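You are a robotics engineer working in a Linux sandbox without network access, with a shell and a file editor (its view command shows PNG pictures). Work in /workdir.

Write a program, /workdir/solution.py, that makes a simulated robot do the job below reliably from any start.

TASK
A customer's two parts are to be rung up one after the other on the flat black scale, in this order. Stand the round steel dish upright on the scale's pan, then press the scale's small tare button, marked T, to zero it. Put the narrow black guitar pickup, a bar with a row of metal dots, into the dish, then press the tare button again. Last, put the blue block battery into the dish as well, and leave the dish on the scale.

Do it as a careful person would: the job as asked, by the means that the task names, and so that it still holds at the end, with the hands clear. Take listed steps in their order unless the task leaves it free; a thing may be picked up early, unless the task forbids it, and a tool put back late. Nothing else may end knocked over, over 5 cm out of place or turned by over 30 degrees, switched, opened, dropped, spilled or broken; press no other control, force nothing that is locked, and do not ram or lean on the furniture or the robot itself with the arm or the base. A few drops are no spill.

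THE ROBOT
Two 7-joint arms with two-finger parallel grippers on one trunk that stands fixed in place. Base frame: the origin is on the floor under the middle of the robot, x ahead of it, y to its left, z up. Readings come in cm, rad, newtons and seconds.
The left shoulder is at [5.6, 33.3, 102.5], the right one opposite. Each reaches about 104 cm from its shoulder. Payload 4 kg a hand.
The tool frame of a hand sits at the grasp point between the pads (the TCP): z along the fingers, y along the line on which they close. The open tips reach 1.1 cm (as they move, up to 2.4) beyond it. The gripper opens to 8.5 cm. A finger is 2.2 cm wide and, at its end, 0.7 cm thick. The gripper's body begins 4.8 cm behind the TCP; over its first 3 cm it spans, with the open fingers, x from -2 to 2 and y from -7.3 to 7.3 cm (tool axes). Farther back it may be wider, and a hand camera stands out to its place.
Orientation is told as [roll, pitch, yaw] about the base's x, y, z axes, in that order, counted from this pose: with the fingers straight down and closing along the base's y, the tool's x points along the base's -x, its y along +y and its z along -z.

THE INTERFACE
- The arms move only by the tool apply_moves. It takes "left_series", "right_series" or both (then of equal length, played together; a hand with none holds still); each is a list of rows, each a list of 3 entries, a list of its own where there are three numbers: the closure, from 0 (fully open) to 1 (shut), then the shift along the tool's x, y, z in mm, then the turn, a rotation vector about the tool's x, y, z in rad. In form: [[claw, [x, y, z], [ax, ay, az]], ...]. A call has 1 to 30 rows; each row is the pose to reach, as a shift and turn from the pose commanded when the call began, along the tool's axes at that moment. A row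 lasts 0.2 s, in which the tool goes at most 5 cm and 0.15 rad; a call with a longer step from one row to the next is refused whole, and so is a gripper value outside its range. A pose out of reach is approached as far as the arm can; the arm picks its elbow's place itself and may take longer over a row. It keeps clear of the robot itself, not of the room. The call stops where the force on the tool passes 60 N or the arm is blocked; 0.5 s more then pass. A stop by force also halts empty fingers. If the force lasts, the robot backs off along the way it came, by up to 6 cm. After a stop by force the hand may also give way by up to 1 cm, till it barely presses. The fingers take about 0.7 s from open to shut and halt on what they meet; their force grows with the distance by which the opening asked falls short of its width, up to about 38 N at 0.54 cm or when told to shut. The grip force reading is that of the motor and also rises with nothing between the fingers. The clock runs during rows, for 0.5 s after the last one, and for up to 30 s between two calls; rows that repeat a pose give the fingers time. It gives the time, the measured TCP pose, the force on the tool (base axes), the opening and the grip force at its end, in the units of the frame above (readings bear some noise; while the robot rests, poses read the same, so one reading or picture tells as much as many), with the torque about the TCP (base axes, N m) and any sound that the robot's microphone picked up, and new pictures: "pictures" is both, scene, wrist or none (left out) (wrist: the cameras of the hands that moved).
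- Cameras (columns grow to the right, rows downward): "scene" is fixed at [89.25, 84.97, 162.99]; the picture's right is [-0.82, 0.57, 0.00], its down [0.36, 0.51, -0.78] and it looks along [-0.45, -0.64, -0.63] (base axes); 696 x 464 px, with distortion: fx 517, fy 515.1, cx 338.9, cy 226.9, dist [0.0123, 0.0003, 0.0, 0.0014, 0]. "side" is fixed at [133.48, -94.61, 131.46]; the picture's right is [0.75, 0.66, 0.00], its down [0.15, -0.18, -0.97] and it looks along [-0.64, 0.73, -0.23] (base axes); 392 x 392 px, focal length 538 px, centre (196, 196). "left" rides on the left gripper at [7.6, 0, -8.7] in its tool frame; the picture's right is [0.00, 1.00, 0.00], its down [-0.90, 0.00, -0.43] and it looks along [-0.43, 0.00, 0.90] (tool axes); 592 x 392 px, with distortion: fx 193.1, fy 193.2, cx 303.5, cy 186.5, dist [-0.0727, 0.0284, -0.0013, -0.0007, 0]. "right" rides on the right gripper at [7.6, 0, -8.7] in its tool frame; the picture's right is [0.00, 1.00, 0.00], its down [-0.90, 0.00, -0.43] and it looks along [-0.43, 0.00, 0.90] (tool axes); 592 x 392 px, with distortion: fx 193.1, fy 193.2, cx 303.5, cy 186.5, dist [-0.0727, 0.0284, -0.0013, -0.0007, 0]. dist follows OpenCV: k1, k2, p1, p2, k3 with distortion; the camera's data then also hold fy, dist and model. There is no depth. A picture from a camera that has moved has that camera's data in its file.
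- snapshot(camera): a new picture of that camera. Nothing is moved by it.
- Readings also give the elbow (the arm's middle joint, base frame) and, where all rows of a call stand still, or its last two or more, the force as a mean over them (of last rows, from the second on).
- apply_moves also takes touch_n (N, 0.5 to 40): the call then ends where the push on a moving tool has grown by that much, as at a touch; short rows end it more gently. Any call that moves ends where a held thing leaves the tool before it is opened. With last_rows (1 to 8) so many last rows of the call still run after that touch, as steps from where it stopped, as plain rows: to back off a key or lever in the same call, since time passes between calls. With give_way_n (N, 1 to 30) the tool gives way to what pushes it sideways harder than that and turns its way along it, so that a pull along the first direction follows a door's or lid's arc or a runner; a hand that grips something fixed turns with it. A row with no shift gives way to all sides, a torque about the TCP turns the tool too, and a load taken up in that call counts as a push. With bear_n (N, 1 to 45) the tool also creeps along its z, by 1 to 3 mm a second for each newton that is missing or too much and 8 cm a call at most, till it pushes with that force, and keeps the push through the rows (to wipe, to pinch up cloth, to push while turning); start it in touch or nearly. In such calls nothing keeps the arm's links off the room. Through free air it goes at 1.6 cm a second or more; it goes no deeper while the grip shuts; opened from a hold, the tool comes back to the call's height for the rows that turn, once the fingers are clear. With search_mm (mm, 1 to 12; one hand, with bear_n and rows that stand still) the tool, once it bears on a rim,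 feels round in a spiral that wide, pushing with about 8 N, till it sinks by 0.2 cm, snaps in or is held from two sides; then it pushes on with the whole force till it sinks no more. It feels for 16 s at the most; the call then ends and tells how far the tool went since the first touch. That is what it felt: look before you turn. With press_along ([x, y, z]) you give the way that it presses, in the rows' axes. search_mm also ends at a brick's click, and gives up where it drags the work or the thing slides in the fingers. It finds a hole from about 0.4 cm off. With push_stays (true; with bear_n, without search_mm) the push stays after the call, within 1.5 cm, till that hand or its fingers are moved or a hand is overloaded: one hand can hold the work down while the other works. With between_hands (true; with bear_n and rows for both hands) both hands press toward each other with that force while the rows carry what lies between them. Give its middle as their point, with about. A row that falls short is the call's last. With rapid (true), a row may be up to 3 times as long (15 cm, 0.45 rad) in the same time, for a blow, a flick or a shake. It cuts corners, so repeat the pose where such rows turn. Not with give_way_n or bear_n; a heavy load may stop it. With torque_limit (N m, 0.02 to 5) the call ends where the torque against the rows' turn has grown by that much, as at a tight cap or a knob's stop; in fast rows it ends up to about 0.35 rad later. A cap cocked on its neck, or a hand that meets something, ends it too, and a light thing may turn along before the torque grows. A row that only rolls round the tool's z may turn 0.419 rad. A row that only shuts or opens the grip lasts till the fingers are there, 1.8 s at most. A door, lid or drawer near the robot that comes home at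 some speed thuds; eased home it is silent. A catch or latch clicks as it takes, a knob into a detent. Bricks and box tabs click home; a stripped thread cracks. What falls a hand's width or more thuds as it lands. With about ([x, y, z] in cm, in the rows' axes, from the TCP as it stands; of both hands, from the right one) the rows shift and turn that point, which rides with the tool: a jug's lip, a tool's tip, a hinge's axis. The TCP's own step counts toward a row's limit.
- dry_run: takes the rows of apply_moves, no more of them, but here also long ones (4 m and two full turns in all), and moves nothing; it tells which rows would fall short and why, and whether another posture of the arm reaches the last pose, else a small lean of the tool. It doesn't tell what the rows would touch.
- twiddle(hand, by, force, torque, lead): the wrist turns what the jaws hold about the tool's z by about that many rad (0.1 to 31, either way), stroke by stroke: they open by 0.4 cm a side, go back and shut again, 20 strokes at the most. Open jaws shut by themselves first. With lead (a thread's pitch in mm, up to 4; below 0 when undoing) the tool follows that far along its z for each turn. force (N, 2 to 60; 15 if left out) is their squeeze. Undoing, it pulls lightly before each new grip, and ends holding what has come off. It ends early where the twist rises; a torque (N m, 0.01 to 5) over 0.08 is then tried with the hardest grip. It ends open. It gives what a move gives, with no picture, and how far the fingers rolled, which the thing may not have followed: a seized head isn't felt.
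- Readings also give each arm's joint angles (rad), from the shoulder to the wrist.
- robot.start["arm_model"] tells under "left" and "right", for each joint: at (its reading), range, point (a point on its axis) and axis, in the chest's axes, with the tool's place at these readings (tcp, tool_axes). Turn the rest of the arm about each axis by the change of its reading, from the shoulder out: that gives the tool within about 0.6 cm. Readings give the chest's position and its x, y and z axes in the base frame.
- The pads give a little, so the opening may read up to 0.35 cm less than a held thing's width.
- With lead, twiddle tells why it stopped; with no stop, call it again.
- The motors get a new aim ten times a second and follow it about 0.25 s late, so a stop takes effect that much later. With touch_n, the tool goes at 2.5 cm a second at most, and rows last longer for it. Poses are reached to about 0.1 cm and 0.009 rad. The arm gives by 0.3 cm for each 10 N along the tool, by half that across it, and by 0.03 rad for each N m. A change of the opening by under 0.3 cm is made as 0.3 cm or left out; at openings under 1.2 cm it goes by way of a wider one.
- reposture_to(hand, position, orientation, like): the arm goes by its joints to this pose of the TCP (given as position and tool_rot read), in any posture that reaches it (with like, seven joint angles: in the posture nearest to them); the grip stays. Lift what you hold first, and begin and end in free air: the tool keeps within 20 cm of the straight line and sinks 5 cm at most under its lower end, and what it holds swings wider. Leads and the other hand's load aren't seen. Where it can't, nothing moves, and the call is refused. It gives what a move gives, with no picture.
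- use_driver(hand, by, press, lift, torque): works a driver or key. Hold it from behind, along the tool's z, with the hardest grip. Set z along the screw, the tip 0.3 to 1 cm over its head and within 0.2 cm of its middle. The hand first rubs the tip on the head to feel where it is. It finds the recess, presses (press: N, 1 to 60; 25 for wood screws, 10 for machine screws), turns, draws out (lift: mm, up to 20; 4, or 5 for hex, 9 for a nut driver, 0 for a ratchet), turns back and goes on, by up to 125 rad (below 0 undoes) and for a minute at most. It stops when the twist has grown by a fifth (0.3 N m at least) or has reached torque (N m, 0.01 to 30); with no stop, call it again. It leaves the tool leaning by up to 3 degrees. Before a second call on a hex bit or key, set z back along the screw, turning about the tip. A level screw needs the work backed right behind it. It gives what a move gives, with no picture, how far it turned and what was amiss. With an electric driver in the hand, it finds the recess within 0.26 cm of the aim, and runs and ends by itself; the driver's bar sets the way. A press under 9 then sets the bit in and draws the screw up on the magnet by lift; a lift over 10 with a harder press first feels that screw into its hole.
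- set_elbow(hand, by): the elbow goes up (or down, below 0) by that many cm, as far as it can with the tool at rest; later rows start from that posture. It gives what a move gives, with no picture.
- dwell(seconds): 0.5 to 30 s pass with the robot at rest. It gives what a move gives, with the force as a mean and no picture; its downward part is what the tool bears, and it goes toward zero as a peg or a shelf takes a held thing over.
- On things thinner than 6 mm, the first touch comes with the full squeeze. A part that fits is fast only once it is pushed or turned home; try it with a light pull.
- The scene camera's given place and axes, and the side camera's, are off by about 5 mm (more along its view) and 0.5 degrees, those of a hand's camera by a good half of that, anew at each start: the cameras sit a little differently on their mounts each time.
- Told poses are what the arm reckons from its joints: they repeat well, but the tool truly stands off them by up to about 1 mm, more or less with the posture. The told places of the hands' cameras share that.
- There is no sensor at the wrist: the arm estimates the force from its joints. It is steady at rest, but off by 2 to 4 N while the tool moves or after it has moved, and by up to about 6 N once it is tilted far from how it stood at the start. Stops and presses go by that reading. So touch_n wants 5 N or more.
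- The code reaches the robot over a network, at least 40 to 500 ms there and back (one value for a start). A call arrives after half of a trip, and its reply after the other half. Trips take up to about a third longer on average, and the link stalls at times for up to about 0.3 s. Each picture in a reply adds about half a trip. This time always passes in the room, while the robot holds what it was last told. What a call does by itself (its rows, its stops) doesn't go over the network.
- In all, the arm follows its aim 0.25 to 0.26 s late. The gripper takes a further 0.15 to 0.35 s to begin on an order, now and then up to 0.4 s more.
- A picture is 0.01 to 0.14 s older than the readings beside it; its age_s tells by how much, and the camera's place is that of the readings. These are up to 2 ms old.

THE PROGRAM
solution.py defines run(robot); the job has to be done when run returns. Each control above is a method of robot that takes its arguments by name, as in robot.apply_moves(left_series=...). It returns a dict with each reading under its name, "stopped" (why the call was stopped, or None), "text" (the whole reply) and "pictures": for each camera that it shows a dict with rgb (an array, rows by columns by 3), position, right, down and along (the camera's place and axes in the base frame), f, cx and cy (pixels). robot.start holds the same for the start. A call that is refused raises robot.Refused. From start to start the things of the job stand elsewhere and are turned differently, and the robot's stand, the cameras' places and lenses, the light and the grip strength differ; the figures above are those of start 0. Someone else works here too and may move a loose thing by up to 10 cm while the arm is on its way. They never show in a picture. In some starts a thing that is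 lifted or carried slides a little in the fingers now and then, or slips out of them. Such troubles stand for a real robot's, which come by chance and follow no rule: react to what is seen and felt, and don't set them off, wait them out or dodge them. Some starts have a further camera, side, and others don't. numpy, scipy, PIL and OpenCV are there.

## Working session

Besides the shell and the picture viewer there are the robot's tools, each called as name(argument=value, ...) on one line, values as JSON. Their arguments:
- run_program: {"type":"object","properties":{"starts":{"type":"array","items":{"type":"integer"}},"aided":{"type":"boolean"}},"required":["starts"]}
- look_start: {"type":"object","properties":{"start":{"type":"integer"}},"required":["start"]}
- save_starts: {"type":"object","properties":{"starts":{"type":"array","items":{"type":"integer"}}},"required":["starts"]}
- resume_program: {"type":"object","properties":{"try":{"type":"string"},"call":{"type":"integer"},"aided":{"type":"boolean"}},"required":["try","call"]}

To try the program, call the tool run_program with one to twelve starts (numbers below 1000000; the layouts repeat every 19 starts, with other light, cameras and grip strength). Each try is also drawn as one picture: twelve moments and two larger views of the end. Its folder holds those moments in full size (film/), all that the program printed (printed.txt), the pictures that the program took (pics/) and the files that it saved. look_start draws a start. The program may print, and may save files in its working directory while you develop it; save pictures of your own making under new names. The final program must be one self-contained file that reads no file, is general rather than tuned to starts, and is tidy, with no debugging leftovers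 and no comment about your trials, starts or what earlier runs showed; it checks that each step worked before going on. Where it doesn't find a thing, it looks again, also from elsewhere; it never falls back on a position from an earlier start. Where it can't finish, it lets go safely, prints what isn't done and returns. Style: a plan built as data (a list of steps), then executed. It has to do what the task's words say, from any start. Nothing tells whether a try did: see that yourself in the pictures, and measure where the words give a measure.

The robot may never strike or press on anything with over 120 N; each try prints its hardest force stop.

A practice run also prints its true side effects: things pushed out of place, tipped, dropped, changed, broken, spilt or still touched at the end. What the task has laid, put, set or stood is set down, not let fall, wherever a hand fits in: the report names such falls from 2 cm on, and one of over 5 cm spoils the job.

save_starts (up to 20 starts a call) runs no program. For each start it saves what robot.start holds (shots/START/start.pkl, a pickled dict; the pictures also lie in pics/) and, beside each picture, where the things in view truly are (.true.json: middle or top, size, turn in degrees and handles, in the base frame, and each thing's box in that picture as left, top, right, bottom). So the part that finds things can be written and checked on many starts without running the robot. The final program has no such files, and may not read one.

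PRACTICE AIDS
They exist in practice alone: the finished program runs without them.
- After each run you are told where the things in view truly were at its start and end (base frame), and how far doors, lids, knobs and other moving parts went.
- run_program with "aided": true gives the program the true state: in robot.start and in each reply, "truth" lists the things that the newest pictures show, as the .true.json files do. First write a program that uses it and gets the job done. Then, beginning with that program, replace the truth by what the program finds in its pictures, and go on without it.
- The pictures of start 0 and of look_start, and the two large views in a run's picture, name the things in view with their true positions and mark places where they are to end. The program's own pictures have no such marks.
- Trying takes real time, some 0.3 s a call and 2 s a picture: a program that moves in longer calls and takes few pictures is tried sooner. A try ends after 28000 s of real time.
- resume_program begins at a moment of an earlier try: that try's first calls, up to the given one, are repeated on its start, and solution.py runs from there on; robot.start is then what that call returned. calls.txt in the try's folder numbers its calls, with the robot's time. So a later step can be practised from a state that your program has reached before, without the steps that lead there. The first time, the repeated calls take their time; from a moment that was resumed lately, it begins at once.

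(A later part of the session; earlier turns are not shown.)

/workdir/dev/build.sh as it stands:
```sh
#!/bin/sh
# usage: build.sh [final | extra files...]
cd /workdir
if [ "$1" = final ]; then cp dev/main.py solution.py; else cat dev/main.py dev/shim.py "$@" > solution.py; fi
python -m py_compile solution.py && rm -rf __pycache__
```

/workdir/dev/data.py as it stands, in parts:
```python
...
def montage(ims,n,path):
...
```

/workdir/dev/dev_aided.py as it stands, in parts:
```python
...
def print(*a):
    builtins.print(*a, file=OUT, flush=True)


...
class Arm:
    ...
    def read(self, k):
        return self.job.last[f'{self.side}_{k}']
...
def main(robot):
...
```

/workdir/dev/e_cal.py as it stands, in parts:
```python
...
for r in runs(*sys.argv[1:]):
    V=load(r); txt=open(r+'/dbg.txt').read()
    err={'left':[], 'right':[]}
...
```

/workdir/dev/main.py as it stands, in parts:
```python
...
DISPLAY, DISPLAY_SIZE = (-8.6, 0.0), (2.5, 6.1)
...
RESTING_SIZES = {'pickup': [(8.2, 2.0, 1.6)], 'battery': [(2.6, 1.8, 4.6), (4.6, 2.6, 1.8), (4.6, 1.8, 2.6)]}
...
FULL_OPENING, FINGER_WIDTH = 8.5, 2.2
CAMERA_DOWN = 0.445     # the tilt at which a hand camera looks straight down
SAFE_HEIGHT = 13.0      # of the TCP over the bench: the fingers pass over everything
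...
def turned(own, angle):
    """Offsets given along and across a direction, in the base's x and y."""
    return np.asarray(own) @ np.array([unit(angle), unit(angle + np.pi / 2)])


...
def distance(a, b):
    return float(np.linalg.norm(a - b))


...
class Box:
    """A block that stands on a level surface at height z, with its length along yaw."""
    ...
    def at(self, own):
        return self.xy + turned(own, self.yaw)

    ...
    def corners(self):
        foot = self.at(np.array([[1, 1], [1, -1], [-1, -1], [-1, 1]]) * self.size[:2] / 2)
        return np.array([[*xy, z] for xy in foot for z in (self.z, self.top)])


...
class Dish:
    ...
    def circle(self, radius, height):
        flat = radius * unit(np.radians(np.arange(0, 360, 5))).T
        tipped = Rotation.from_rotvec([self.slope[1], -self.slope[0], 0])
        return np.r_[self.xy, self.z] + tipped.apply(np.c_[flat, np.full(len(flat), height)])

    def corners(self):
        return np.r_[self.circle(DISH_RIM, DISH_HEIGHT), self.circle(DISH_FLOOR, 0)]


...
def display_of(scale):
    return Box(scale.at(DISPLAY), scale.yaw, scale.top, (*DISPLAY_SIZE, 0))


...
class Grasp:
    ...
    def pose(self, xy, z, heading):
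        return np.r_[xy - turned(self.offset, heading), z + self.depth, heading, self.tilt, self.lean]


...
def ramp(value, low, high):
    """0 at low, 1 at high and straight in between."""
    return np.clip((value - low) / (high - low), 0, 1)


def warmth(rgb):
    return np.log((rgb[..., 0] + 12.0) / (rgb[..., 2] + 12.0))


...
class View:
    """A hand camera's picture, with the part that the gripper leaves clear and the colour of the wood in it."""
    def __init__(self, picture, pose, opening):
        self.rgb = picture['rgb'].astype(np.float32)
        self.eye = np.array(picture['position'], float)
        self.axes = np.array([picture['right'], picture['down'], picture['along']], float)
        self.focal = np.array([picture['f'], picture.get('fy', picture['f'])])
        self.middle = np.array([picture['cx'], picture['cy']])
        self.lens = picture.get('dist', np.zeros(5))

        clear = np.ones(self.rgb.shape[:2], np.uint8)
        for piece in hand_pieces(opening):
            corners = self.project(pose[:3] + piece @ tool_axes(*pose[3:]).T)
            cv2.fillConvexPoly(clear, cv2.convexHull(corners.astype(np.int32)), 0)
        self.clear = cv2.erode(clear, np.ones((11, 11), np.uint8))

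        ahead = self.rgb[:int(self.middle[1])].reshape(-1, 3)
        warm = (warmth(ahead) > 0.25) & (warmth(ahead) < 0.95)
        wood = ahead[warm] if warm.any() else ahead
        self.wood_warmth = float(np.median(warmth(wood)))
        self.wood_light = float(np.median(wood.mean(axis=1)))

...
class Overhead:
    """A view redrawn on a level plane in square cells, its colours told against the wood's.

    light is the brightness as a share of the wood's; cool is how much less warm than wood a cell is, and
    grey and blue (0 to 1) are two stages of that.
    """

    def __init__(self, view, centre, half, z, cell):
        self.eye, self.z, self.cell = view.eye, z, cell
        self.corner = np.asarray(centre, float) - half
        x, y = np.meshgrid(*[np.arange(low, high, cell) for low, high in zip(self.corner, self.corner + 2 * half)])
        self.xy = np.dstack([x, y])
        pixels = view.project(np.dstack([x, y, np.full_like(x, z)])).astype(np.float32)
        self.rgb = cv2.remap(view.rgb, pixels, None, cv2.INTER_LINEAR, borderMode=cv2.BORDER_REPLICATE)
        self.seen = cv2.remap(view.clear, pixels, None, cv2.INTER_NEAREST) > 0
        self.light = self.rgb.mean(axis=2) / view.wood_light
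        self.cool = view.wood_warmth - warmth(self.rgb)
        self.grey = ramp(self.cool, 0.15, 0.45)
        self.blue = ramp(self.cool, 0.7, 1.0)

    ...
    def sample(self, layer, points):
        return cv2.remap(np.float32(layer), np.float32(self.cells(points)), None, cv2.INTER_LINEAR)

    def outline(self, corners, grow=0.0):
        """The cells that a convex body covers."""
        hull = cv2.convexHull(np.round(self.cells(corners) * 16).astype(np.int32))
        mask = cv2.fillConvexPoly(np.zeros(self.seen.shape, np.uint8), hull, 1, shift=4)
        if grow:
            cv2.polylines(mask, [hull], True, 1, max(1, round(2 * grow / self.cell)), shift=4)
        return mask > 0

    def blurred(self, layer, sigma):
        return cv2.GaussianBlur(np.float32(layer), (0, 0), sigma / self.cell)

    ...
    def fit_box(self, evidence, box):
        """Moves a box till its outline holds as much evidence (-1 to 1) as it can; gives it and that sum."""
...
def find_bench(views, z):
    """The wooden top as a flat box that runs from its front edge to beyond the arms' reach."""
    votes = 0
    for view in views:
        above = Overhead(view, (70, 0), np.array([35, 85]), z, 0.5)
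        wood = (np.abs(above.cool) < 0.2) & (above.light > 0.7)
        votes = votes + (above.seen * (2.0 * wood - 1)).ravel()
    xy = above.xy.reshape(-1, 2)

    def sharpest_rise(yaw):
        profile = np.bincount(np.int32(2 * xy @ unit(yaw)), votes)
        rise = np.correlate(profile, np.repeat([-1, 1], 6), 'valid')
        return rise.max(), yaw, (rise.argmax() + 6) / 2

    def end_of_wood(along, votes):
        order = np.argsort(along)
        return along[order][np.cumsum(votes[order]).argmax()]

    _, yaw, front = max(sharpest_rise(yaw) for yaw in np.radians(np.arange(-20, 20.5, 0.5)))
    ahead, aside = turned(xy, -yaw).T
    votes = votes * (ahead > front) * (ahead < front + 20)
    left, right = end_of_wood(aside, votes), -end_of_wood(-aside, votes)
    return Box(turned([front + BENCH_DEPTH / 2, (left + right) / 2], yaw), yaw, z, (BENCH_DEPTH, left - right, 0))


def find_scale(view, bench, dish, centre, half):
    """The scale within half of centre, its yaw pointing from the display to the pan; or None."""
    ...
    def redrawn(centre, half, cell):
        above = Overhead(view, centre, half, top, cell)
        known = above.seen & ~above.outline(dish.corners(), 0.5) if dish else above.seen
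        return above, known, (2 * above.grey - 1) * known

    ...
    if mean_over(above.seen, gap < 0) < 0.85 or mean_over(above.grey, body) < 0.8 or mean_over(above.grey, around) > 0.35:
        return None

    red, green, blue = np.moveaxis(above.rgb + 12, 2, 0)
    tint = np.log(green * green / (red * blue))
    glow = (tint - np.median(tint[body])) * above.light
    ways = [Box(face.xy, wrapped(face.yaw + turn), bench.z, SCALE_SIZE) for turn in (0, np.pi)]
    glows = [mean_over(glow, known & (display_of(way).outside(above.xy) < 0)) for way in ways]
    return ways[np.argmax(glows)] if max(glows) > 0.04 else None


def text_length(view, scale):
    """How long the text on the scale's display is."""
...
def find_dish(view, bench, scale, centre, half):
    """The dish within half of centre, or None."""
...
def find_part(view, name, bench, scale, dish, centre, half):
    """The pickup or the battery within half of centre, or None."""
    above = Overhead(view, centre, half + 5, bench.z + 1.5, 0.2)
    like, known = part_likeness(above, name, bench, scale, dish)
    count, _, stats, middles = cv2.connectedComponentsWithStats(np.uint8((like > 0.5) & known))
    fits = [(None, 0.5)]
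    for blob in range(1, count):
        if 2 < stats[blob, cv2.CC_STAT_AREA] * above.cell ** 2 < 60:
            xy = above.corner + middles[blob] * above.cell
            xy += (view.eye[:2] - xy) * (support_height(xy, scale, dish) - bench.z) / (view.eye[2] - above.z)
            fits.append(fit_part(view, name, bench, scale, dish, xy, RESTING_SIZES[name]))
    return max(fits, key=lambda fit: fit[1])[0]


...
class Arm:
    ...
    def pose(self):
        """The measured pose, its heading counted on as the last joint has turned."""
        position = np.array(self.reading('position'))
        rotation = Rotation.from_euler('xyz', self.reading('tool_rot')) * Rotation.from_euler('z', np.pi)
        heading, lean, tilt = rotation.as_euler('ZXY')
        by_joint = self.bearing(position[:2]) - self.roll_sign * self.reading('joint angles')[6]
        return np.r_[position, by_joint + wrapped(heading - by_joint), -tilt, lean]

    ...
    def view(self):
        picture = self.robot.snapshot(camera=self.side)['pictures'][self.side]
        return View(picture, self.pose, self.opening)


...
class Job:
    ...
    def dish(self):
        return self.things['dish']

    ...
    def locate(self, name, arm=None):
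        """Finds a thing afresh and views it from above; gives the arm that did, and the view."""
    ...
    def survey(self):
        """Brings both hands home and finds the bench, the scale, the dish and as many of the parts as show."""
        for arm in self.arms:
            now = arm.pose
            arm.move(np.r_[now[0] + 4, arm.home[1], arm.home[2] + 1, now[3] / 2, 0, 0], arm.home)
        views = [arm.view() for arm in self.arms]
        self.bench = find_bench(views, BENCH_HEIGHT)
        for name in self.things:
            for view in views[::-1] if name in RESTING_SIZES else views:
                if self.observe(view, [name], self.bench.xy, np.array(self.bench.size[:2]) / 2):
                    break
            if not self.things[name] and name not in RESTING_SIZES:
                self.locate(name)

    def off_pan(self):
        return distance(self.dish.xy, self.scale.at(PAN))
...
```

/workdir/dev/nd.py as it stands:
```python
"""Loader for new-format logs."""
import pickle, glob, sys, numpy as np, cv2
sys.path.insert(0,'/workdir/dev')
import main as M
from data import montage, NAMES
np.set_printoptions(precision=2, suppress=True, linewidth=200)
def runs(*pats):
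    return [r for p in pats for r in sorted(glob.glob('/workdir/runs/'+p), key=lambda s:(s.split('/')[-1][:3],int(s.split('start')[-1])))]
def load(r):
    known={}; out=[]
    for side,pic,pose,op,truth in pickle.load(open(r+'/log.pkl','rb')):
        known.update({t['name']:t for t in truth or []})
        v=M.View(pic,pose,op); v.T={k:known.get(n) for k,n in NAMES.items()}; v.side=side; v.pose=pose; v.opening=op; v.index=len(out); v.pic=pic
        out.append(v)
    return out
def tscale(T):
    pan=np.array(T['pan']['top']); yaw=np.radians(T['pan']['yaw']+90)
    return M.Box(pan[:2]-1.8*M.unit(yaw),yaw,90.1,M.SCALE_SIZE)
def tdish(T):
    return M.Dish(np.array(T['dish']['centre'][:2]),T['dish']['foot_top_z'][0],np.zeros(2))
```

```bash
cd /workdir && cat > /tmp/t.py <<'EOF'
import sys; sys.path.insert(0,'dev')
from nd import *
import re
print([ (round(V[0].wood_light),round(V[1].wood_light)) for V in map(load,runs('008*','009*','010*'))])
ims=[]
for r in runs('010_start14','010_start13','009_start4','010_start8'):
    V=load(r); txt=open(r+'/dbg.txt').read()
    b=M.find_bench(V[:2],90.1)
    for m in re.finditer(r'text_length \(view(\d+)\) -> (\S+)',txt):
        v=V[int(m[1])]; d=tdish(v.T); s=M.find_scale(v,b,d,tscale(v.T).xy,18)
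        disp=M.display_of(s); a=M.Overhead(v,disp.xy,8,s.top,0.05)
        xy=disp.at(np.dstack(np.meshgrid(np.arange(-2,2.01,.05),np.arange(-7.5,4.01,.05))))
        P=np.dstack([xy,np.full(xy.shape[:2],s.top)])
        im=np.dstack([a.sample(a.rgb[...,c],P) for c in range(3)])
        im=np.ascontiguousarray(np.rot90(im)[:, ::-1]); 
        cv2.rectangle(im,(26,24),(134,56),(255,0,0),1); cv2.circle(im,(190,40),2,(255,0,0),-1)
        cv2.putText(im,m[2],(150,15),0,0.5,(255,255,0)); ims.append(cv2.resize(im,None,fx=1.5,fy=1.5))
montage(ims,3,'a.png')
EOF
python /tmp/t.py
```

```text
[(167, 134), (136, 131), (165, 127), (160, 144), (146, 107), (134, 122), (153, 142), (174, 139), (131, 103), (134, 121), (172, 129), (170, 162), (210, 158), (143, 125), (151, 151), (151, 141), (151, 154), (150, 127), (129, 135)]
```

View /workdir/view/a.png

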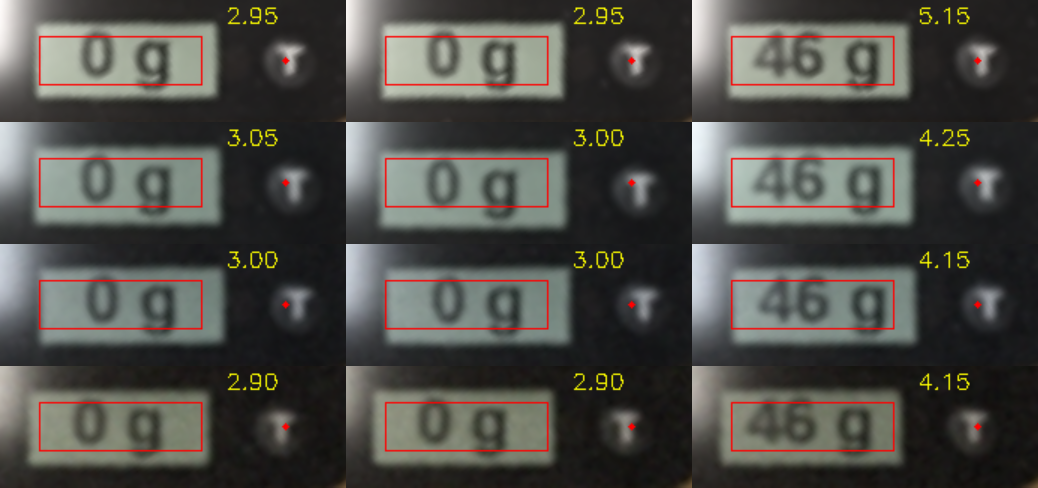

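```bash
cd /workdir && python - <<'EOF'
import re
p='dev/main.py'; s=open(p).read()
s=s.replace("""        self.cool = view.wood_warmth - warmth(self.rgb)
""","""        washed_out = (self.rgb[..., 0] > 248) & (self.rgb[..., 2] < 215)
        self.cool = np.where(washed_out, 0, view.wood_warmth - warmth(self.rgb))
""")
s=s.replace("""    light is the brightness as a share of the wood's; cool is how much less warm than wood a cell is, and
    grey and blue (0 to 1) are two stages of that.
""","""    light is the brightness as a share of the wood's; cool is how much less warm than wood a cell is (overexposed
    wood apart), and grey and blue (0 to 1) are two stages of that.
""")
s=s.replace("""        votes = votes + (above.seen * (2.0 * wood - 1)).ravel()
""","""        votes = votes + (above.seen * (wood - 0.3)).ravel()
""")
s=s.replace("""    return ways[np.argmax(glows)] if max(glows) > 0.04 else None
""","""    if max(glows) < 0.04:
        return None
    scale = ways[np.argmax(glows)]
    display, _ = above.fit_box(above.blurred(2 * ramp(glow, 0, max(glows)) - 1, 0.15) * known, display_of(scale))
    if distance(display.xy, scale.at(DISPLAY)) < 1:
        scale.xy = display.xy - turned(DISPLAY, scale.yaw)
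    return scale
""")
open(p,'w').write(s)
EOF
python /tmp/t.py >/dev/null
cat > dev/e_aug.py <<'EOF'
"""Finders on logged views under other exposure, cast, blur and grain."""
import sys; sys.path.insert(0,'dev')
from nd import *
import re, time
rng=np.random.default_rng(int(sys.argv[1]))
def aug(v,par):
    g,cast,blur,noise=par
    rgb=v.pic['rgb'].astype(np.float32)*g*cast
    if blur>0.2: rgb=cv2.GaussianBlur(rgb,(0,0),blur)
    rgb=np.clip(rgb+rng.normal(0,noise,rgb.shape),0,255).astype(np.uint8)
    w=M.View({**v.pic,'rgb':rgb},v.pose,v.opening); w.T=v.T; w.index=v.index; w.pose=v.pose; w.side=v.side
    return w
def tpart(T,n): return np.array(T[n]['centre'][:2])
stats={}
def note(k,e,tag,lim):
    stats.setdefault(k,[]).append(e)
    if e>lim: print('BAD',k,round(float(e),2),tag)
for r in runs(*sys.argv[2:]):
    V=load(r)
    par={}
    for side,v in zip(('left','right'),V[:2]):
        target=rng.choice([75,90,200,225]) if int(sys.argv[1]) else v.wood_light
        par[side]=(target/v.wood_light, np.exp(rng.normal(0,0.04,3)), rng.uniform(0,0.8), rng.uniform(0,4)) if int(sys.argv[1]) else (1,1,0,0)
    V=[aug(v,par[v.side]) for v in V]
    b=M.find_bench(V[:2],90.1); s=tscale(V[0].T)
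    note('bench',np.abs(b.xy-s.xy-[6.2,12.8]).max(),(r[-11:],b.xy-s.xy,b.size[1],[round(v.wood_light) for v in V[:2]]),2.5)
    b=M.Box(s.xy+[6.2,13.2],0,90.1,(42,138,0))
    for v in V:
        tag=(r[-11:],v.index,round(v.wood_light)); T=v.T; s=tscale(T); d=tdish(T)
        if T['dish']['tilt']>1 or abs(d.z-90.1)>0.2 and abs(d.z-91.9)>0.2: continue
        down=abs(v.pose[4]-.445)<.02 and v.opening>8
        c=v.eye[:2]; home=v.pose[2]>110
        if not down: continue
        if np.linalg.norm(c-s.xy)<5 or (home and v.side=='right' and v.index<2):
            f=M.find_scale(v,b,None if home else d,s.xy+rng.uniform(-3,3,2),18)
            note('scale',9 if f is None else np.linalg.norm(f.at(M.TARE_BUTTON)-s.at(M.TARE_BUTTON)),tag,1.3)
            if f is not None and not home and v.side=='right' or f is not None and not home and d.z>91:
                t=M.text_length(v,f); stats.setdefault('text',[]).append(t)
        if np.linalg.norm(c-d.xy)<7 or v.index==0:
            f=M.find_dish(v,b,s,d.xy+rng.uniform(-3,3,2),18)
            note('dish',9 if f is None else np.linalg.norm(f.xy-d.xy),tag,1.3)
        for n in ('pickup','battery'):
            if np.linalg.norm(c-tpart(T,n))<6 or v.index==1:
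                f=M.find_part(v,n,b,s,d,tpart(T,n)+rng.uniform(-3,3,2),18)
                note(n,9 if f is None else np.linalg.norm(f.xy-tpart(T,n)),tag,1.5)
for k,e in stats.items():
    e=np.array(e)
    if k=='text': print(k,np.unique(e.round(1),return_counts=True))
    else: print(k,len(e),'med %.2f p95 %.2f'%(np.median(e),np.percentile(e,95)))
EOF
time python dev/e_aug.py 0 '008*' '009*' '010*'
```

```text
Traceback (most recent call last):
  File "/workdir/dev/e_aug.py", line 31, in <module>
    down=abs(v.pose[4]-.445)<.02 and v.opening>8
                                     ^^^^^^^^^
AttributeError: 'View' object has no attribute 'opening'

real	0m0.892s
user	0m0.997s
sys	0m0.100s
```

View /workdir/view/a.png

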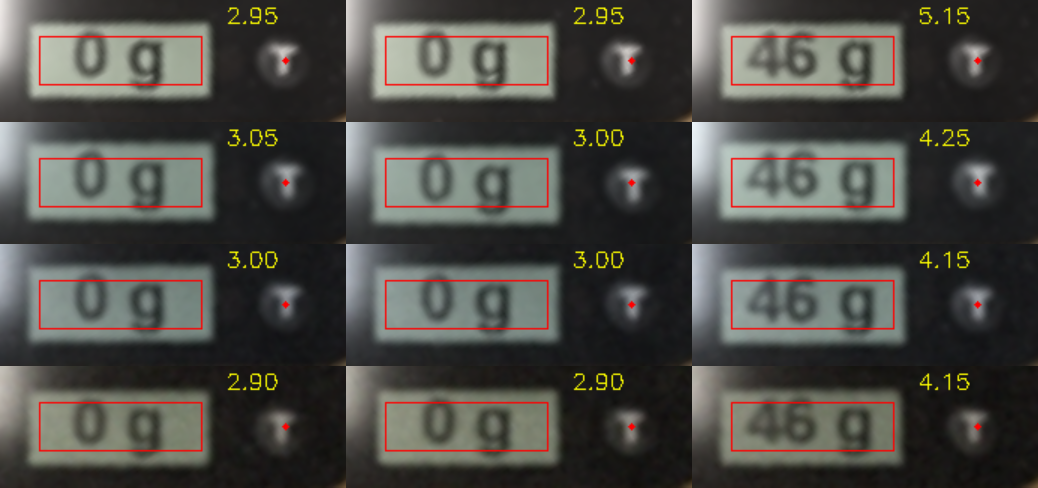

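```bash
cd /workdir && sed -i 's/w.pose=v.pose;/w.pose=v.pose; w.opening=v.opening;/' dev/e_aug.py && (python dev/e_aug.py 0 '008*' '009*' '010*' > /tmp/a0.txt 2>&1 & python dev/e_aug.py 1 '008*' '009*' '010*' > /tmp/a1.txt 2>&1; wait); cat /tmp/a0.txt; echo; cat /tmp/a1.txt
```

```text
BAD scale 1.35 ('/008_start1', 1, 134)
BAD battery 1.85 ('010_start13', 1, 125)
bench 19 med 0.45 p95 0.95
dish 94 med 0.27 p95 0.69
scale 72 med 0.29 p95 0.73
pickup 76 med 0.34 p95 0.72
battery 56 med 0.30 p95 0.79
text (array([1.1, 2.8, 2.9, 3.1, 3.4, 3.5, 3.6, 3.7, 3.8, 3.9, 4. , 4.1, 4.3, 4.9, 5. , 5.1]), array([ 1,  1,  5,  1,  1,  1,  3,  1,  1,  4, 13,  2,  2,  4,  7,  6]))

BAD scale 1.41 ('/008_start1', 1, 200)
BAD scale 9.0 ('/008_start1', 22, 215)
BAD pickup 9.0 ('/008_start1', 22, 215)
BAD scale 9.0 ('/009_start0', 1, 213)
BAD scale 9.0 ('/009_start0', 22, 218)
BAD pickup 9.0 ('/009_start0', 22, 218)
BAD battery 9.0 ('/009_start0', 22, 218)
BAD battery 9.0 ('/009_start4', 1, 75)
BAD bench 18.05 ('/010_start8', array([ 6.5 , -5.25]), np.float64(169.5), [190, 204])
BAD scale 9.0 ('/010_start8', 1, 204)
BAD pickup 9.0 ('/010_start8', 1, 204)
BAD battery 9.0 ('/010_start8', 1, 204)
BAD scale 9.0 ('/010_start8', 19, 218)
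BAD scale 9.0 ('/010_start8', 26, 213)
BAD battery 9.0 ('/010_start8', 26, 213)
BAD battery 1.8 ('010_start13', 1, 89)
bench 19 med 0.70 p95 2.69
dish 94 med 0.26 p95 0.66
scale 72 med 0.30 p95 9.00
pickup 76 med 0.37 p95 1.15
battery 56 med 0.30 p95 9.00
text (array([2.3, 2.8, 2.9, 3. , 3.5, 3.6, 3.8, 3.9, 4. , 4.1, 4.3, 4.4, 4.8, 4.9, 5. , 5.1]), array([ 1,  1,  4,  1,  1,  1,  1,  3, 14,  2,  1,  1,  2,  3,  6,  7]))
```

```bash
cd /workdir && sed -i 's/np.linalg.norm(c-s.xy)<5/np.linalg.norm(c-s.xy)<8/; s/if f is not None and not home and v.side==.right. or f is not None and not home and d.z>91:/if f is not None and abs(v.pose[2]-106)<.3 and np.linalg.norm(v.pose[:2]+9.5*M.unit(v.pose[3])-s.xy)<1.2:/' dev/e_aug.py && cat > /tmp/t.py <<'EOF'
import sys; sys.path.insert(0,'dev')
from nd import *
ims=[]
for r,i,g in (('008_start1',22,215),('009_start0',1,213),('010_start8',1,204),('010_start8',26,213)):
    V=load(runs(r)[0]); v=V[i]
    w=M.View({**v.pic,'rgb':np.clip(v.rgb*225/V[1].wood_light,0,255).astype(np.uint8)},v.pose,v.opening)
    print(w.wood_light,w.wood_warmth,v.wood_warmth)
    a=M.Overhead(w,tscale(v.T).xy+[0,-8],np.array([18,26]),91.9,0.15)
    for im in (a.rgb*a.seen[...,None], a.grey*255*a.seen, a.blue*255*a.seen):
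        ims.append(np.rot90(np.asarray(im,np.float32))[:, ::-1])
montage(ims,3,'a.png')
EOF
python /tmp/t.py
```

```text
221.6666717529297 0.4397541880607605 0.5596157908439636
210.3333282470703 0.5373926162719727 0.6271892189979553
206.6666717529297 0.49349844455718994 0.6799019575119019
212.3333282470703 0.5502960681915283 0.6805683970451355
```

View /workdir/view/a.png

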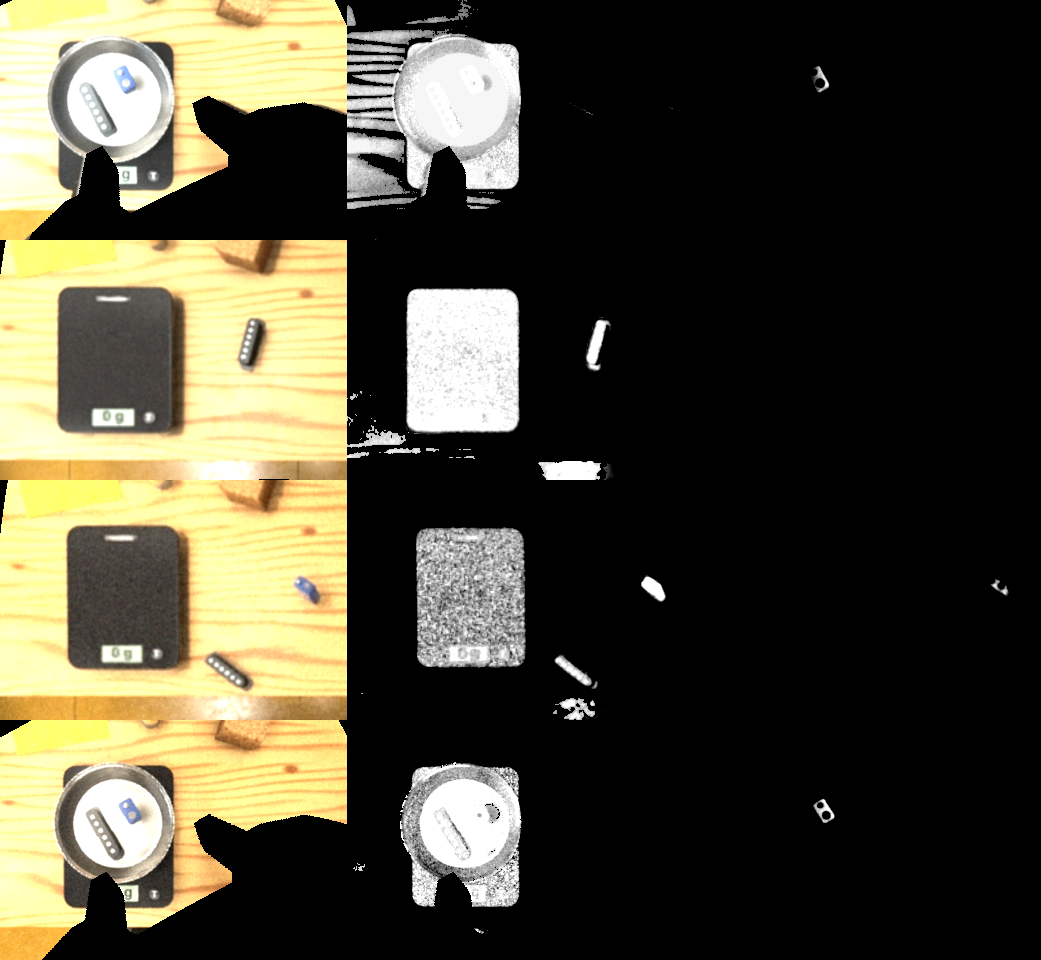

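```bash
cd /workdir && python - <<'EOF'
p='dev/main.py'; s=open(p).read()
s=s.replace("""        self.wood_warmth = float(np.median(warmth(wood)))
""","""        unclipped = wood[wood[:, 0] <= max(OVEREXPOSED, np.percentile(wood[:, 0], 10))]
        self.wood_warmth = float(np.median(warmth(unclipped)))
""")
s=s.replace("(self.rgb[..., 0] > 248)","(self.rgb[..., 0] > OVEREXPOSED)")
s=s.replace("""CAMERA_DOWN = 0.445 ""","""OVEREXPOSED = 248       # a colour value above this is cut off
CAMERA_DOWN = 0.445 """)
open(p,'w').write(s)
EOF
(python dev/e_aug.py 0 '008*' '009*' '010*' > /tmp/a0.txt 2>&1 & python dev/e_aug.py 1 '008*' '009*' '010*' > /tmp/a1.txt 2>&1; wait); cat /tmp/a0.txt; echo; cat /tmp/a1.txt
```

```text
BAD scale 1.35 ('/008_start1', 1, 134)
BAD battery 9.0 ('/009_start4', 1, 107)
BAD battery 1.82 ('010_start13', 1, 125)
bench 19 med 0.45 p95 0.95
dish 94 med 0.26 p95 0.71
scale 202 med 0.27 p95 0.67
pickup 76 med 0.36 p95 0.74
battery 56 med 0.32 p95 0.84
text (array([2.8, 2.9, 3. , 3.1, 3.9, 4. , 4.1, 4.2, 4.8, 4.9, 5. , 5.1, 5.2]), array([ 1, 17, 37,  2,  3, 14,  5, 14,  2, 11, 17,  5,  1]))

BAD scale 1.32 ('/008_start1', 1, 200)
BAD scale 9.0 ('/008_start1', 22, 215)
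BAD pickup 9.0 ('/008_start1', 22, 215)
BAD pickup 9.0 ('/009_start0', 22, 205)
BAD scale 9.0 ('/009_start2', 1, 210)
BAD scale 9.0 ('/009_start3', 22, 203)
BAD scale 9.0 ('/009_start4', 13, 213)
BAD scale 9.0 ('/009_start4', 14, 215)
BAD scale 9.0 ('/009_start4', 19, 214)
BAD scale 9.0 ('/009_start4', 21, 217)
BAD scale 39.94 ('/009_start4', 26, 212)
BAD pickup 9.0 ('/009_start4', 26, 212)
BAD scale 9.0 ('/010_start8', 1, 193)
BAD pickup 9.0 ('/010_start8', 26, 203)
BAD scale 9.0 ('/010_start9', 7, 201)
BAD scale 9.0 ('/010_start9', 8, 202)
BAD scale 9.0 ('010_start10', 1, 213)
BAD scale 9.0 ('010_start10', 9, 218)
BAD scale 9.0 ('010_start10', 10, 219)
BAD scale 9.0 ('010_start10', 16, 218)
BAD scale 9.0 ('010_start10', 17, 218)
BAD pickup 9.0 ('010_start10', 22, 214)
BAD scale 9.0 ('010_start10', 23, 216)
BAD scale 9.0 ('010_start13', 9, 210)
BAD scale 9.0 ('010_start13', 19, 211)
BAD scale 9.0 ('010_start13', 20, 210)
BAD scale 22.37 ('010_start13', 26, 212)
BAD pickup 9.0 ('010_start13', 26, 212)
BAD scale 9.0 ('010_start13', 27, 210)
BAD bench 14.55 ('010_start15', array([ 6.  , -1.75]), np.float64(166.5), [211, 208])
BAD scale 9.0 ('010_start15', 1, 208)
BAD pickup 9.0 ('010_start15', 1, 208)
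BAD battery 9.0 ('010_start15', 1, 208)
BAD scale 9.0 ('010_start15', 7, 205)
BAD scale 9.0 ('010_start15', 10, 216)
BAD pickup 9.0 ('010_start15', 11, 202)
BAD scale 9.0 ('010_start15', 15, 216)
BAD scale 9.0 ('010_start15', 16, 217)
BAD scale 9.0 ('010_start15', 17, 215)
BAD battery 9.0 ('010_start15', 18, 199)
BAD pickup 9.0 ('010_start15', 22, 212)
BAD battery 9.0 ('010_start15', 22, 212)
bench 19 med 0.63 p95 2.31
dish 94 med 0.26 p95 0.69
scale 202 med 0.35 p95 9.00
pickup 76 med 0.39 p95 9.00
battery 56 med 0.31 p95 2.91
text (array([2.9, 3. , 3.1, 3.6, 3.7, 3.9, 4. , 4.1, 4.2, 4.5, 4.7, 4.8, 4.9, 5. , 5.1, 5.2]), array([11, 36,  4,  1,  1,  5, 11,  6,  7,  1,  1,  2, 10, 12,  4,  1]))
```

```bash
cd /workdir && cat > /tmp/t.py <<'EOF'
import sys; sys.path.insert(0,'dev')
from nd import *
ims=[]
mo=M.mean_over
def spy(l,c):
    r=mo(l,c); print('%.2f'%r,end=' '); return r
M.mean_over=spy
for r,i in (('009_start4',13),('010_start10',9),('010_start13',9),('010_start15',16),('010_start9',7)):
  V=load(runs(r)[0]); v=V[i]
  for tgt in (200,225):
    ref=V[0 if v.side=='left' else 1].wood_light
    w=M.View({**v.pic,'rgb':np.clip(v.rgb*tgt/ref,0,255).astype(np.uint8)},v.pose,v.opening)
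    s=tscale(v.T); f=M.find_scale(w,M.Box(s.xy,0,90.1,(42,138,0)),tdish(v.T),s.xy,18)
    print('|',r,i,tgt,round(w.wood_light),round(w.wood_warmth,2),round(v.wood_warmth,2),f is not None)
  a=M.Overhead(w,tscale(v.T).xy,np.array([16,16]),91.9,0.16)
  for im in (a.rgb*a.seen[...,None], a.grey*255*a.seen):
        ims.append(np.rot90(np.asarray(im,np.float32))[:, ::-1])
V=load(runs('010_start12')[0])
for i in (4,6):
  a=M.Overhead(V[i],tscale(V[i].T).xy,np.array([16,16]),91.9,0.16); print(V[i].wood_light)
  ims+=[np.rot90(np.asarray(im,np.float32))[:, ::-1] for im in (a.rgb*a.seen[...,None], a.grey*255*a.seen)]
montage(ims,6,'a.png')
EOF
python /tmp/t.py
```

```text
1.00 1.00 0.00 0.11 0.00 | 009_start4 13 200 206 0.68 0.53 True
1.00 1.00 0.07 0.08 0.00 | 009_start4 13 225 214 0.68 0.53 True
1.00 1.00 0.00 0.08 0.00 | 010_start10 9 200 210 0.73 0.61 True
1.00 0.94 0.01 0.03 0.00 | 010_start10 9 225 217 0.49 0.61 False
1.00 1.00 0.02 0.09 0.00 | 010_start13 9 200 203 0.65 0.55 True
0.96 0.93 0.52 | 010_start13 9 225 213 0.67 0.55 False
1.00 1.00 0.00 0.12 0.00 | 010_start15 16 200 206 0.69 0.56 True
1.00 1.00 0.03 0.09 0.00 | 010_start15 16 225 213 0.84 0.56 True
1.00 0.99 0.00 0.14 0.00 | 010_start9 7 200 190 0.7 0.65 True
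1.00 0.99 0.00 0.14 0.00 | 010_start9 7 225 204 0.65 0.65 True
188.6666717529297
201.6666717529297
```

View /workdir/view/a.png

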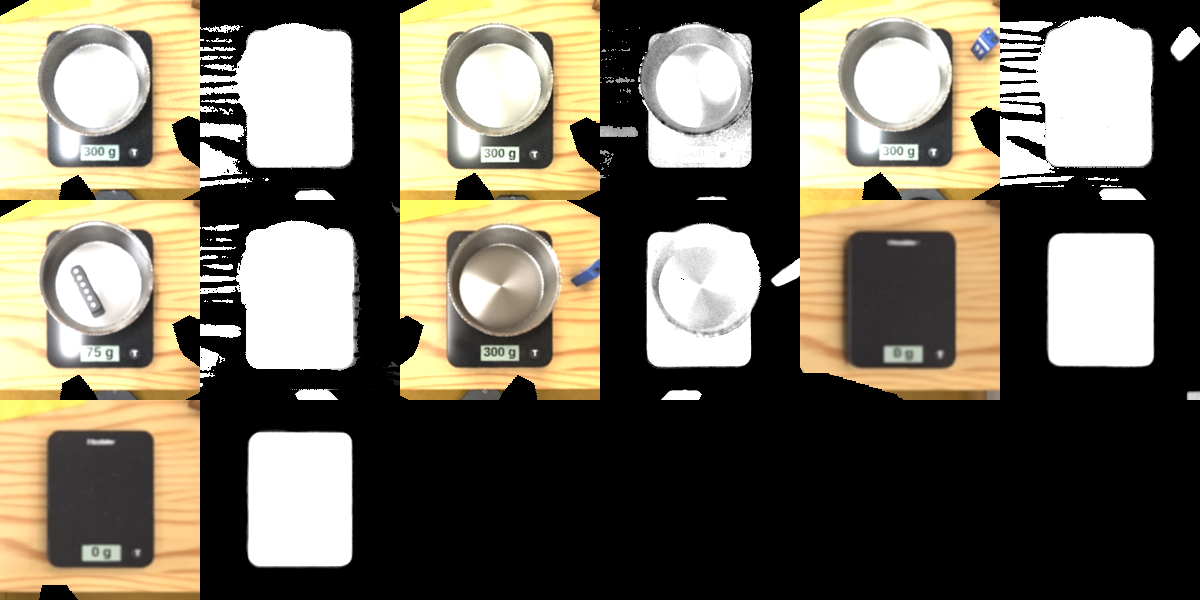

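```bash
cd /workdir && python - <<'EOF'
p='dev/main.py'; s=open(p).read()
s=s.replace("""        known = above.seen & ~above.outline(dish.corners(), 0.5) if dish else above.seen
        return""","""        known = above.seen & ~above.glare
        if dish:
            known &= ~above.outline(dish.corners(), 0.5)
        return""")
s=s.replace("""        washed_out = (self.rgb[..., 0] > OVEREXPOSED) & (self.rgb[..., 2] < 215)
        self.cool = np.where(washed_out, 0, view.wood_warmth - warmth(self.rgb))
""","""        overexposed = self.rgb[..., 0] > OVEREXPOSED
        self.glare = overexposed & (self.rgb[..., 2] > 215)
        self.cool = np.where(overexposed & ~self.glare, 0, view.wood_warmth - warmth(self.rgb))
""")
s=s.replace("if max(glows) < 0.04:","if max(glows) < 0.02:")
s=s.replace("""            if not self.things[name] and name not in RESTING_SIZES:
                self.locate(name)
""","""            else:
                self.locate(name)
""")
s=s.replace("finds the bench, the scale, the dish and as many of the parts as show.","finds the bench and the things on it.")
s=s.replace("fits = [(None, 0.5)]","fits = [(None, 0.45)]")
open(p,'w').write(s)
EOF
sed -i 's/rng.choice(\[75,90,200,225\])/rng.choice([80,95,195,212])/' dev/e_aug.py
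(python dev/e_aug.py 2 '008*' '009*' '010*' > /tmp/a0.txt 2>&1 & python dev/e_aug.py 1 '008*' '009*' '010*' > /tmp/a1.txt 2>&1; wait); cat /tmp/a0.txt; echo; cat /tmp/a1.txt
```

```text
BAD scale 1.4 ('/008_start1', 1, 95)
BAD pickup 9.0 ('/009_start0', 22, 211)
BAD battery 9.0 ('/009_start4', 1, 95)
BAD bench 14.51 ('010_start11', array([ 6.02, -1.71]), np.float64(166.55910920642233), [194, 187])
BAD scale 9.0 ('010_start11', 1, 187)
BAD pickup 9.0 ('010_start11', 1, 187)
BAD battery 9.0 ('010_start11', 1, 187)
BAD scale 9.0 ('010_start11', 9, 198)
BAD pickup 9.0 ('010_start11', 11, 179)
BAD scale 9.0 ('010_start11', 15, 207)
BAD scale 9.0 ('010_start11', 16, 201)
BAD scale 9.0 ('010_start11', 23, 203)
BAD scale 1.46 ('010_start18', 22, 212)
bench 19 med 0.70 p95 2.34
dish 94 med 0.27 p95 0.67
scale 202 med 0.27 p95 0.73
pickup 76 med 0.40 p95 1.00
battery 56 med 0.32 p95 0.81
text (array([2.9, 3. , 3.1, 3.9, 4. , 4.1, 4.2, 4.8, 4.9, 5. , 5.1, 5.2]), array([17, 38,  2,  5, 12,  7, 10,  2, 14, 12,  6,  1]))

BAD scale 1.32 ('/008_start1', 1, 196)
BAD pickup 9.0 ('/008_start1', 22, 213)
BAD pickup 9.0 ('/009_start0', 22, 204)
BAD pickup 9.0 ('010_start10', 22, 211)
BAD bench 14.55 ('010_start15', array([ 6.  , -1.75]), np.float64(166.5), [205, 202])
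BAD scale 9.0 ('010_start15', 1, 202)
BAD pickup 9.0 ('010_start15', 1, 202)
BAD battery 9.0 ('010_start15', 1, 202)
BAD scale 9.0 ('010_start15', 7, 201)
BAD scale 9.0 ('010_start15', 10, 213)
BAD pickup 9.0 ('010_start15', 11, 195)
BAD scale 9.0 ('010_start15', 16, 215)
BAD pickup 9.0 ('010_start15', 22, 209)
bench 19 med 0.70 p95 2.31
dish 94 med 0.25 p95 0.71
scale 202 med 0.27 p95 0.65
pickup 76 med 0.38 p95 9.00
battery 56 med 0.30 p95 0.82
text (array([2.9, 3. , 3.1, 3.9, 4. , 4.1, 4.2, 4.7, 4.8, 4.9, 5. , 5.1, 5.2]), array([15, 37,  4,  5, 13,  6, 11,  1,  2, 14, 14,  3,  1]))
```

```bash
cd /workdir && cat > /tmp/t.py <<'EOF'
import sys; sys.path.insert(0,'dev')
from nd import *
ims=[]
mo=M.mean_over
def spy(l,c):
    r=mo(l,c); print('%.2f'%r,end=' '); return r
M.mean_over=spy
for r,i in (('010_start11',1),('010_start11',9),('010_start15',1),('010_start15',16)):
  V=load(runs(r)[0]); v=V[i]
  for tgt,cast in ((212,[1,1,1]),(212,[.95,1,1.05]),(212,[1.06,1,.94])):
    ref=V[0 if v.side=='left' else 1].wood_light
    w=M.View({**v.pic,'rgb':np.clip(v.rgb*tgt/ref*cast,0,255).astype(np.uint8)},v.pose,v.opening)
    s=tscale(v.T); f=M.find_scale(w,M.Box(s.xy,0,90.1,(42,138,0)),tdish(v.T),s.xy,18)
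    print('|',r,i,tgt,round(w.wood_light),round(w.wood_warmth,2),round(v.wood_warmth,2),f is not None)
  a=M.Overhead(w,tscale(v.T).xy,np.array([16,16]),91.9,0.16)
  for im in (a.rgb*a.seen[...,None], a.grey*255*a.seen):
        ims.append(np.rot90(np.asarray(im,np.float32))[:, ::-1])
montage(ims,4,'a.png')
EOF
python /tmp/t.py
```

```text
0.00 | 010_start11 1 212 202 0.28 0.69 False
1.00 1.00 0.01 0.13 0.00 | 010_start11 1 212 207 0.74 0.69 True
0.00 | 010_start11 1 212 199 0.38 0.69 False
1.00 0.99 0.00 0.12 0.00 | 010_start11 9 212 207 0.7 0.73 True
1.00 0.99 0.01 0.12 0.00 | 010_start11 9 212 207 0.7 0.73 True
1.00 0.00 | 010_start11 9 212 205 0.36 0.73 False
1.00 1.00 0.02 0.14 0.01 | 010_start15 1 212 206 0.66 0.57 True
1.00 1.00 0.01 0.15 0.01 | 010_start15 1 212 205 0.54 0.57 True
1.00 1.00 0.00 0.14 0.00 | 010_start15 1 212 203 0.72 0.57 True
1.00 1.00 0.00 0.13 0.00 | 010_start15 16 212 208 0.75 0.56 True
1.00 1.00 0.00 0.13 0.00 | 010_start15 16 212 208 0.62 0.56 True
1.00 0.92 0.00 0.11 0.00 | 010_start15 16 212 211 0.52 0.56 True
```

```bash
cd /workdir && python - <<'EOF'
p='dev/main.py'; s=open(p).read()
s=s.replace("""        self.wood_warmth = float(np.median(warmth(unclipped)))
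""","""        self.wood_warmth = float(max(np.median(warmth(wood)), np.median(warmth(unclipped))))
""")
open(p,'w').write(s)
EOF
(python dev/e_aug.py 2 '008*' '009*' '010*' > /tmp/a0.txt 2>&1 & python dev/e_aug.py 1 '008*' '009*' '010*' > /tmp/a1.txt 2>&1; wait); grep BAD /tmp/a0.txt; echo; grep BAD /tmp/a1.txt; sh dev/build.sh
```

```text
BAD scale 1.4 ('/008_start1', 1, 95)
BAD pickup 9.0 ('/009_start0', 22, 211)
BAD battery 9.0 ('/009_start4', 1, 95)
BAD bench 14.51 ('010_start11', array([ 6.02, -1.71]), np.float64(166.54601940317477), [194, 187])
BAD scale 9.0 ('010_start11', 1, 187)
BAD scale 9.0 ('010_start11', 9, 198)
BAD scale 9.0 ('010_start11', 15, 207)
BAD scale 9.0 ('010_start11', 16, 201)
BAD scale 9.0 ('010_start11', 23, 203)
BAD scale 1.46 ('010_start18', 22, 212)

BAD scale 1.32 ('/008_start1', 1, 196)
BAD pickup 9.0 ('/008_start1', 22, 213)
BAD pickup 9.0 ('/009_start0', 22, 204)
BAD pickup 9.0 ('010_start10', 22, 211)
BAD scale 9.0 ('010_start15', 1, 202)
BAD scale 9.0 ('010_start15', 10, 213)
BAD scale 9.0 ('010_start15', 16, 215)
BAD pickup 9.0 ('010_start15', 22, 209)
```

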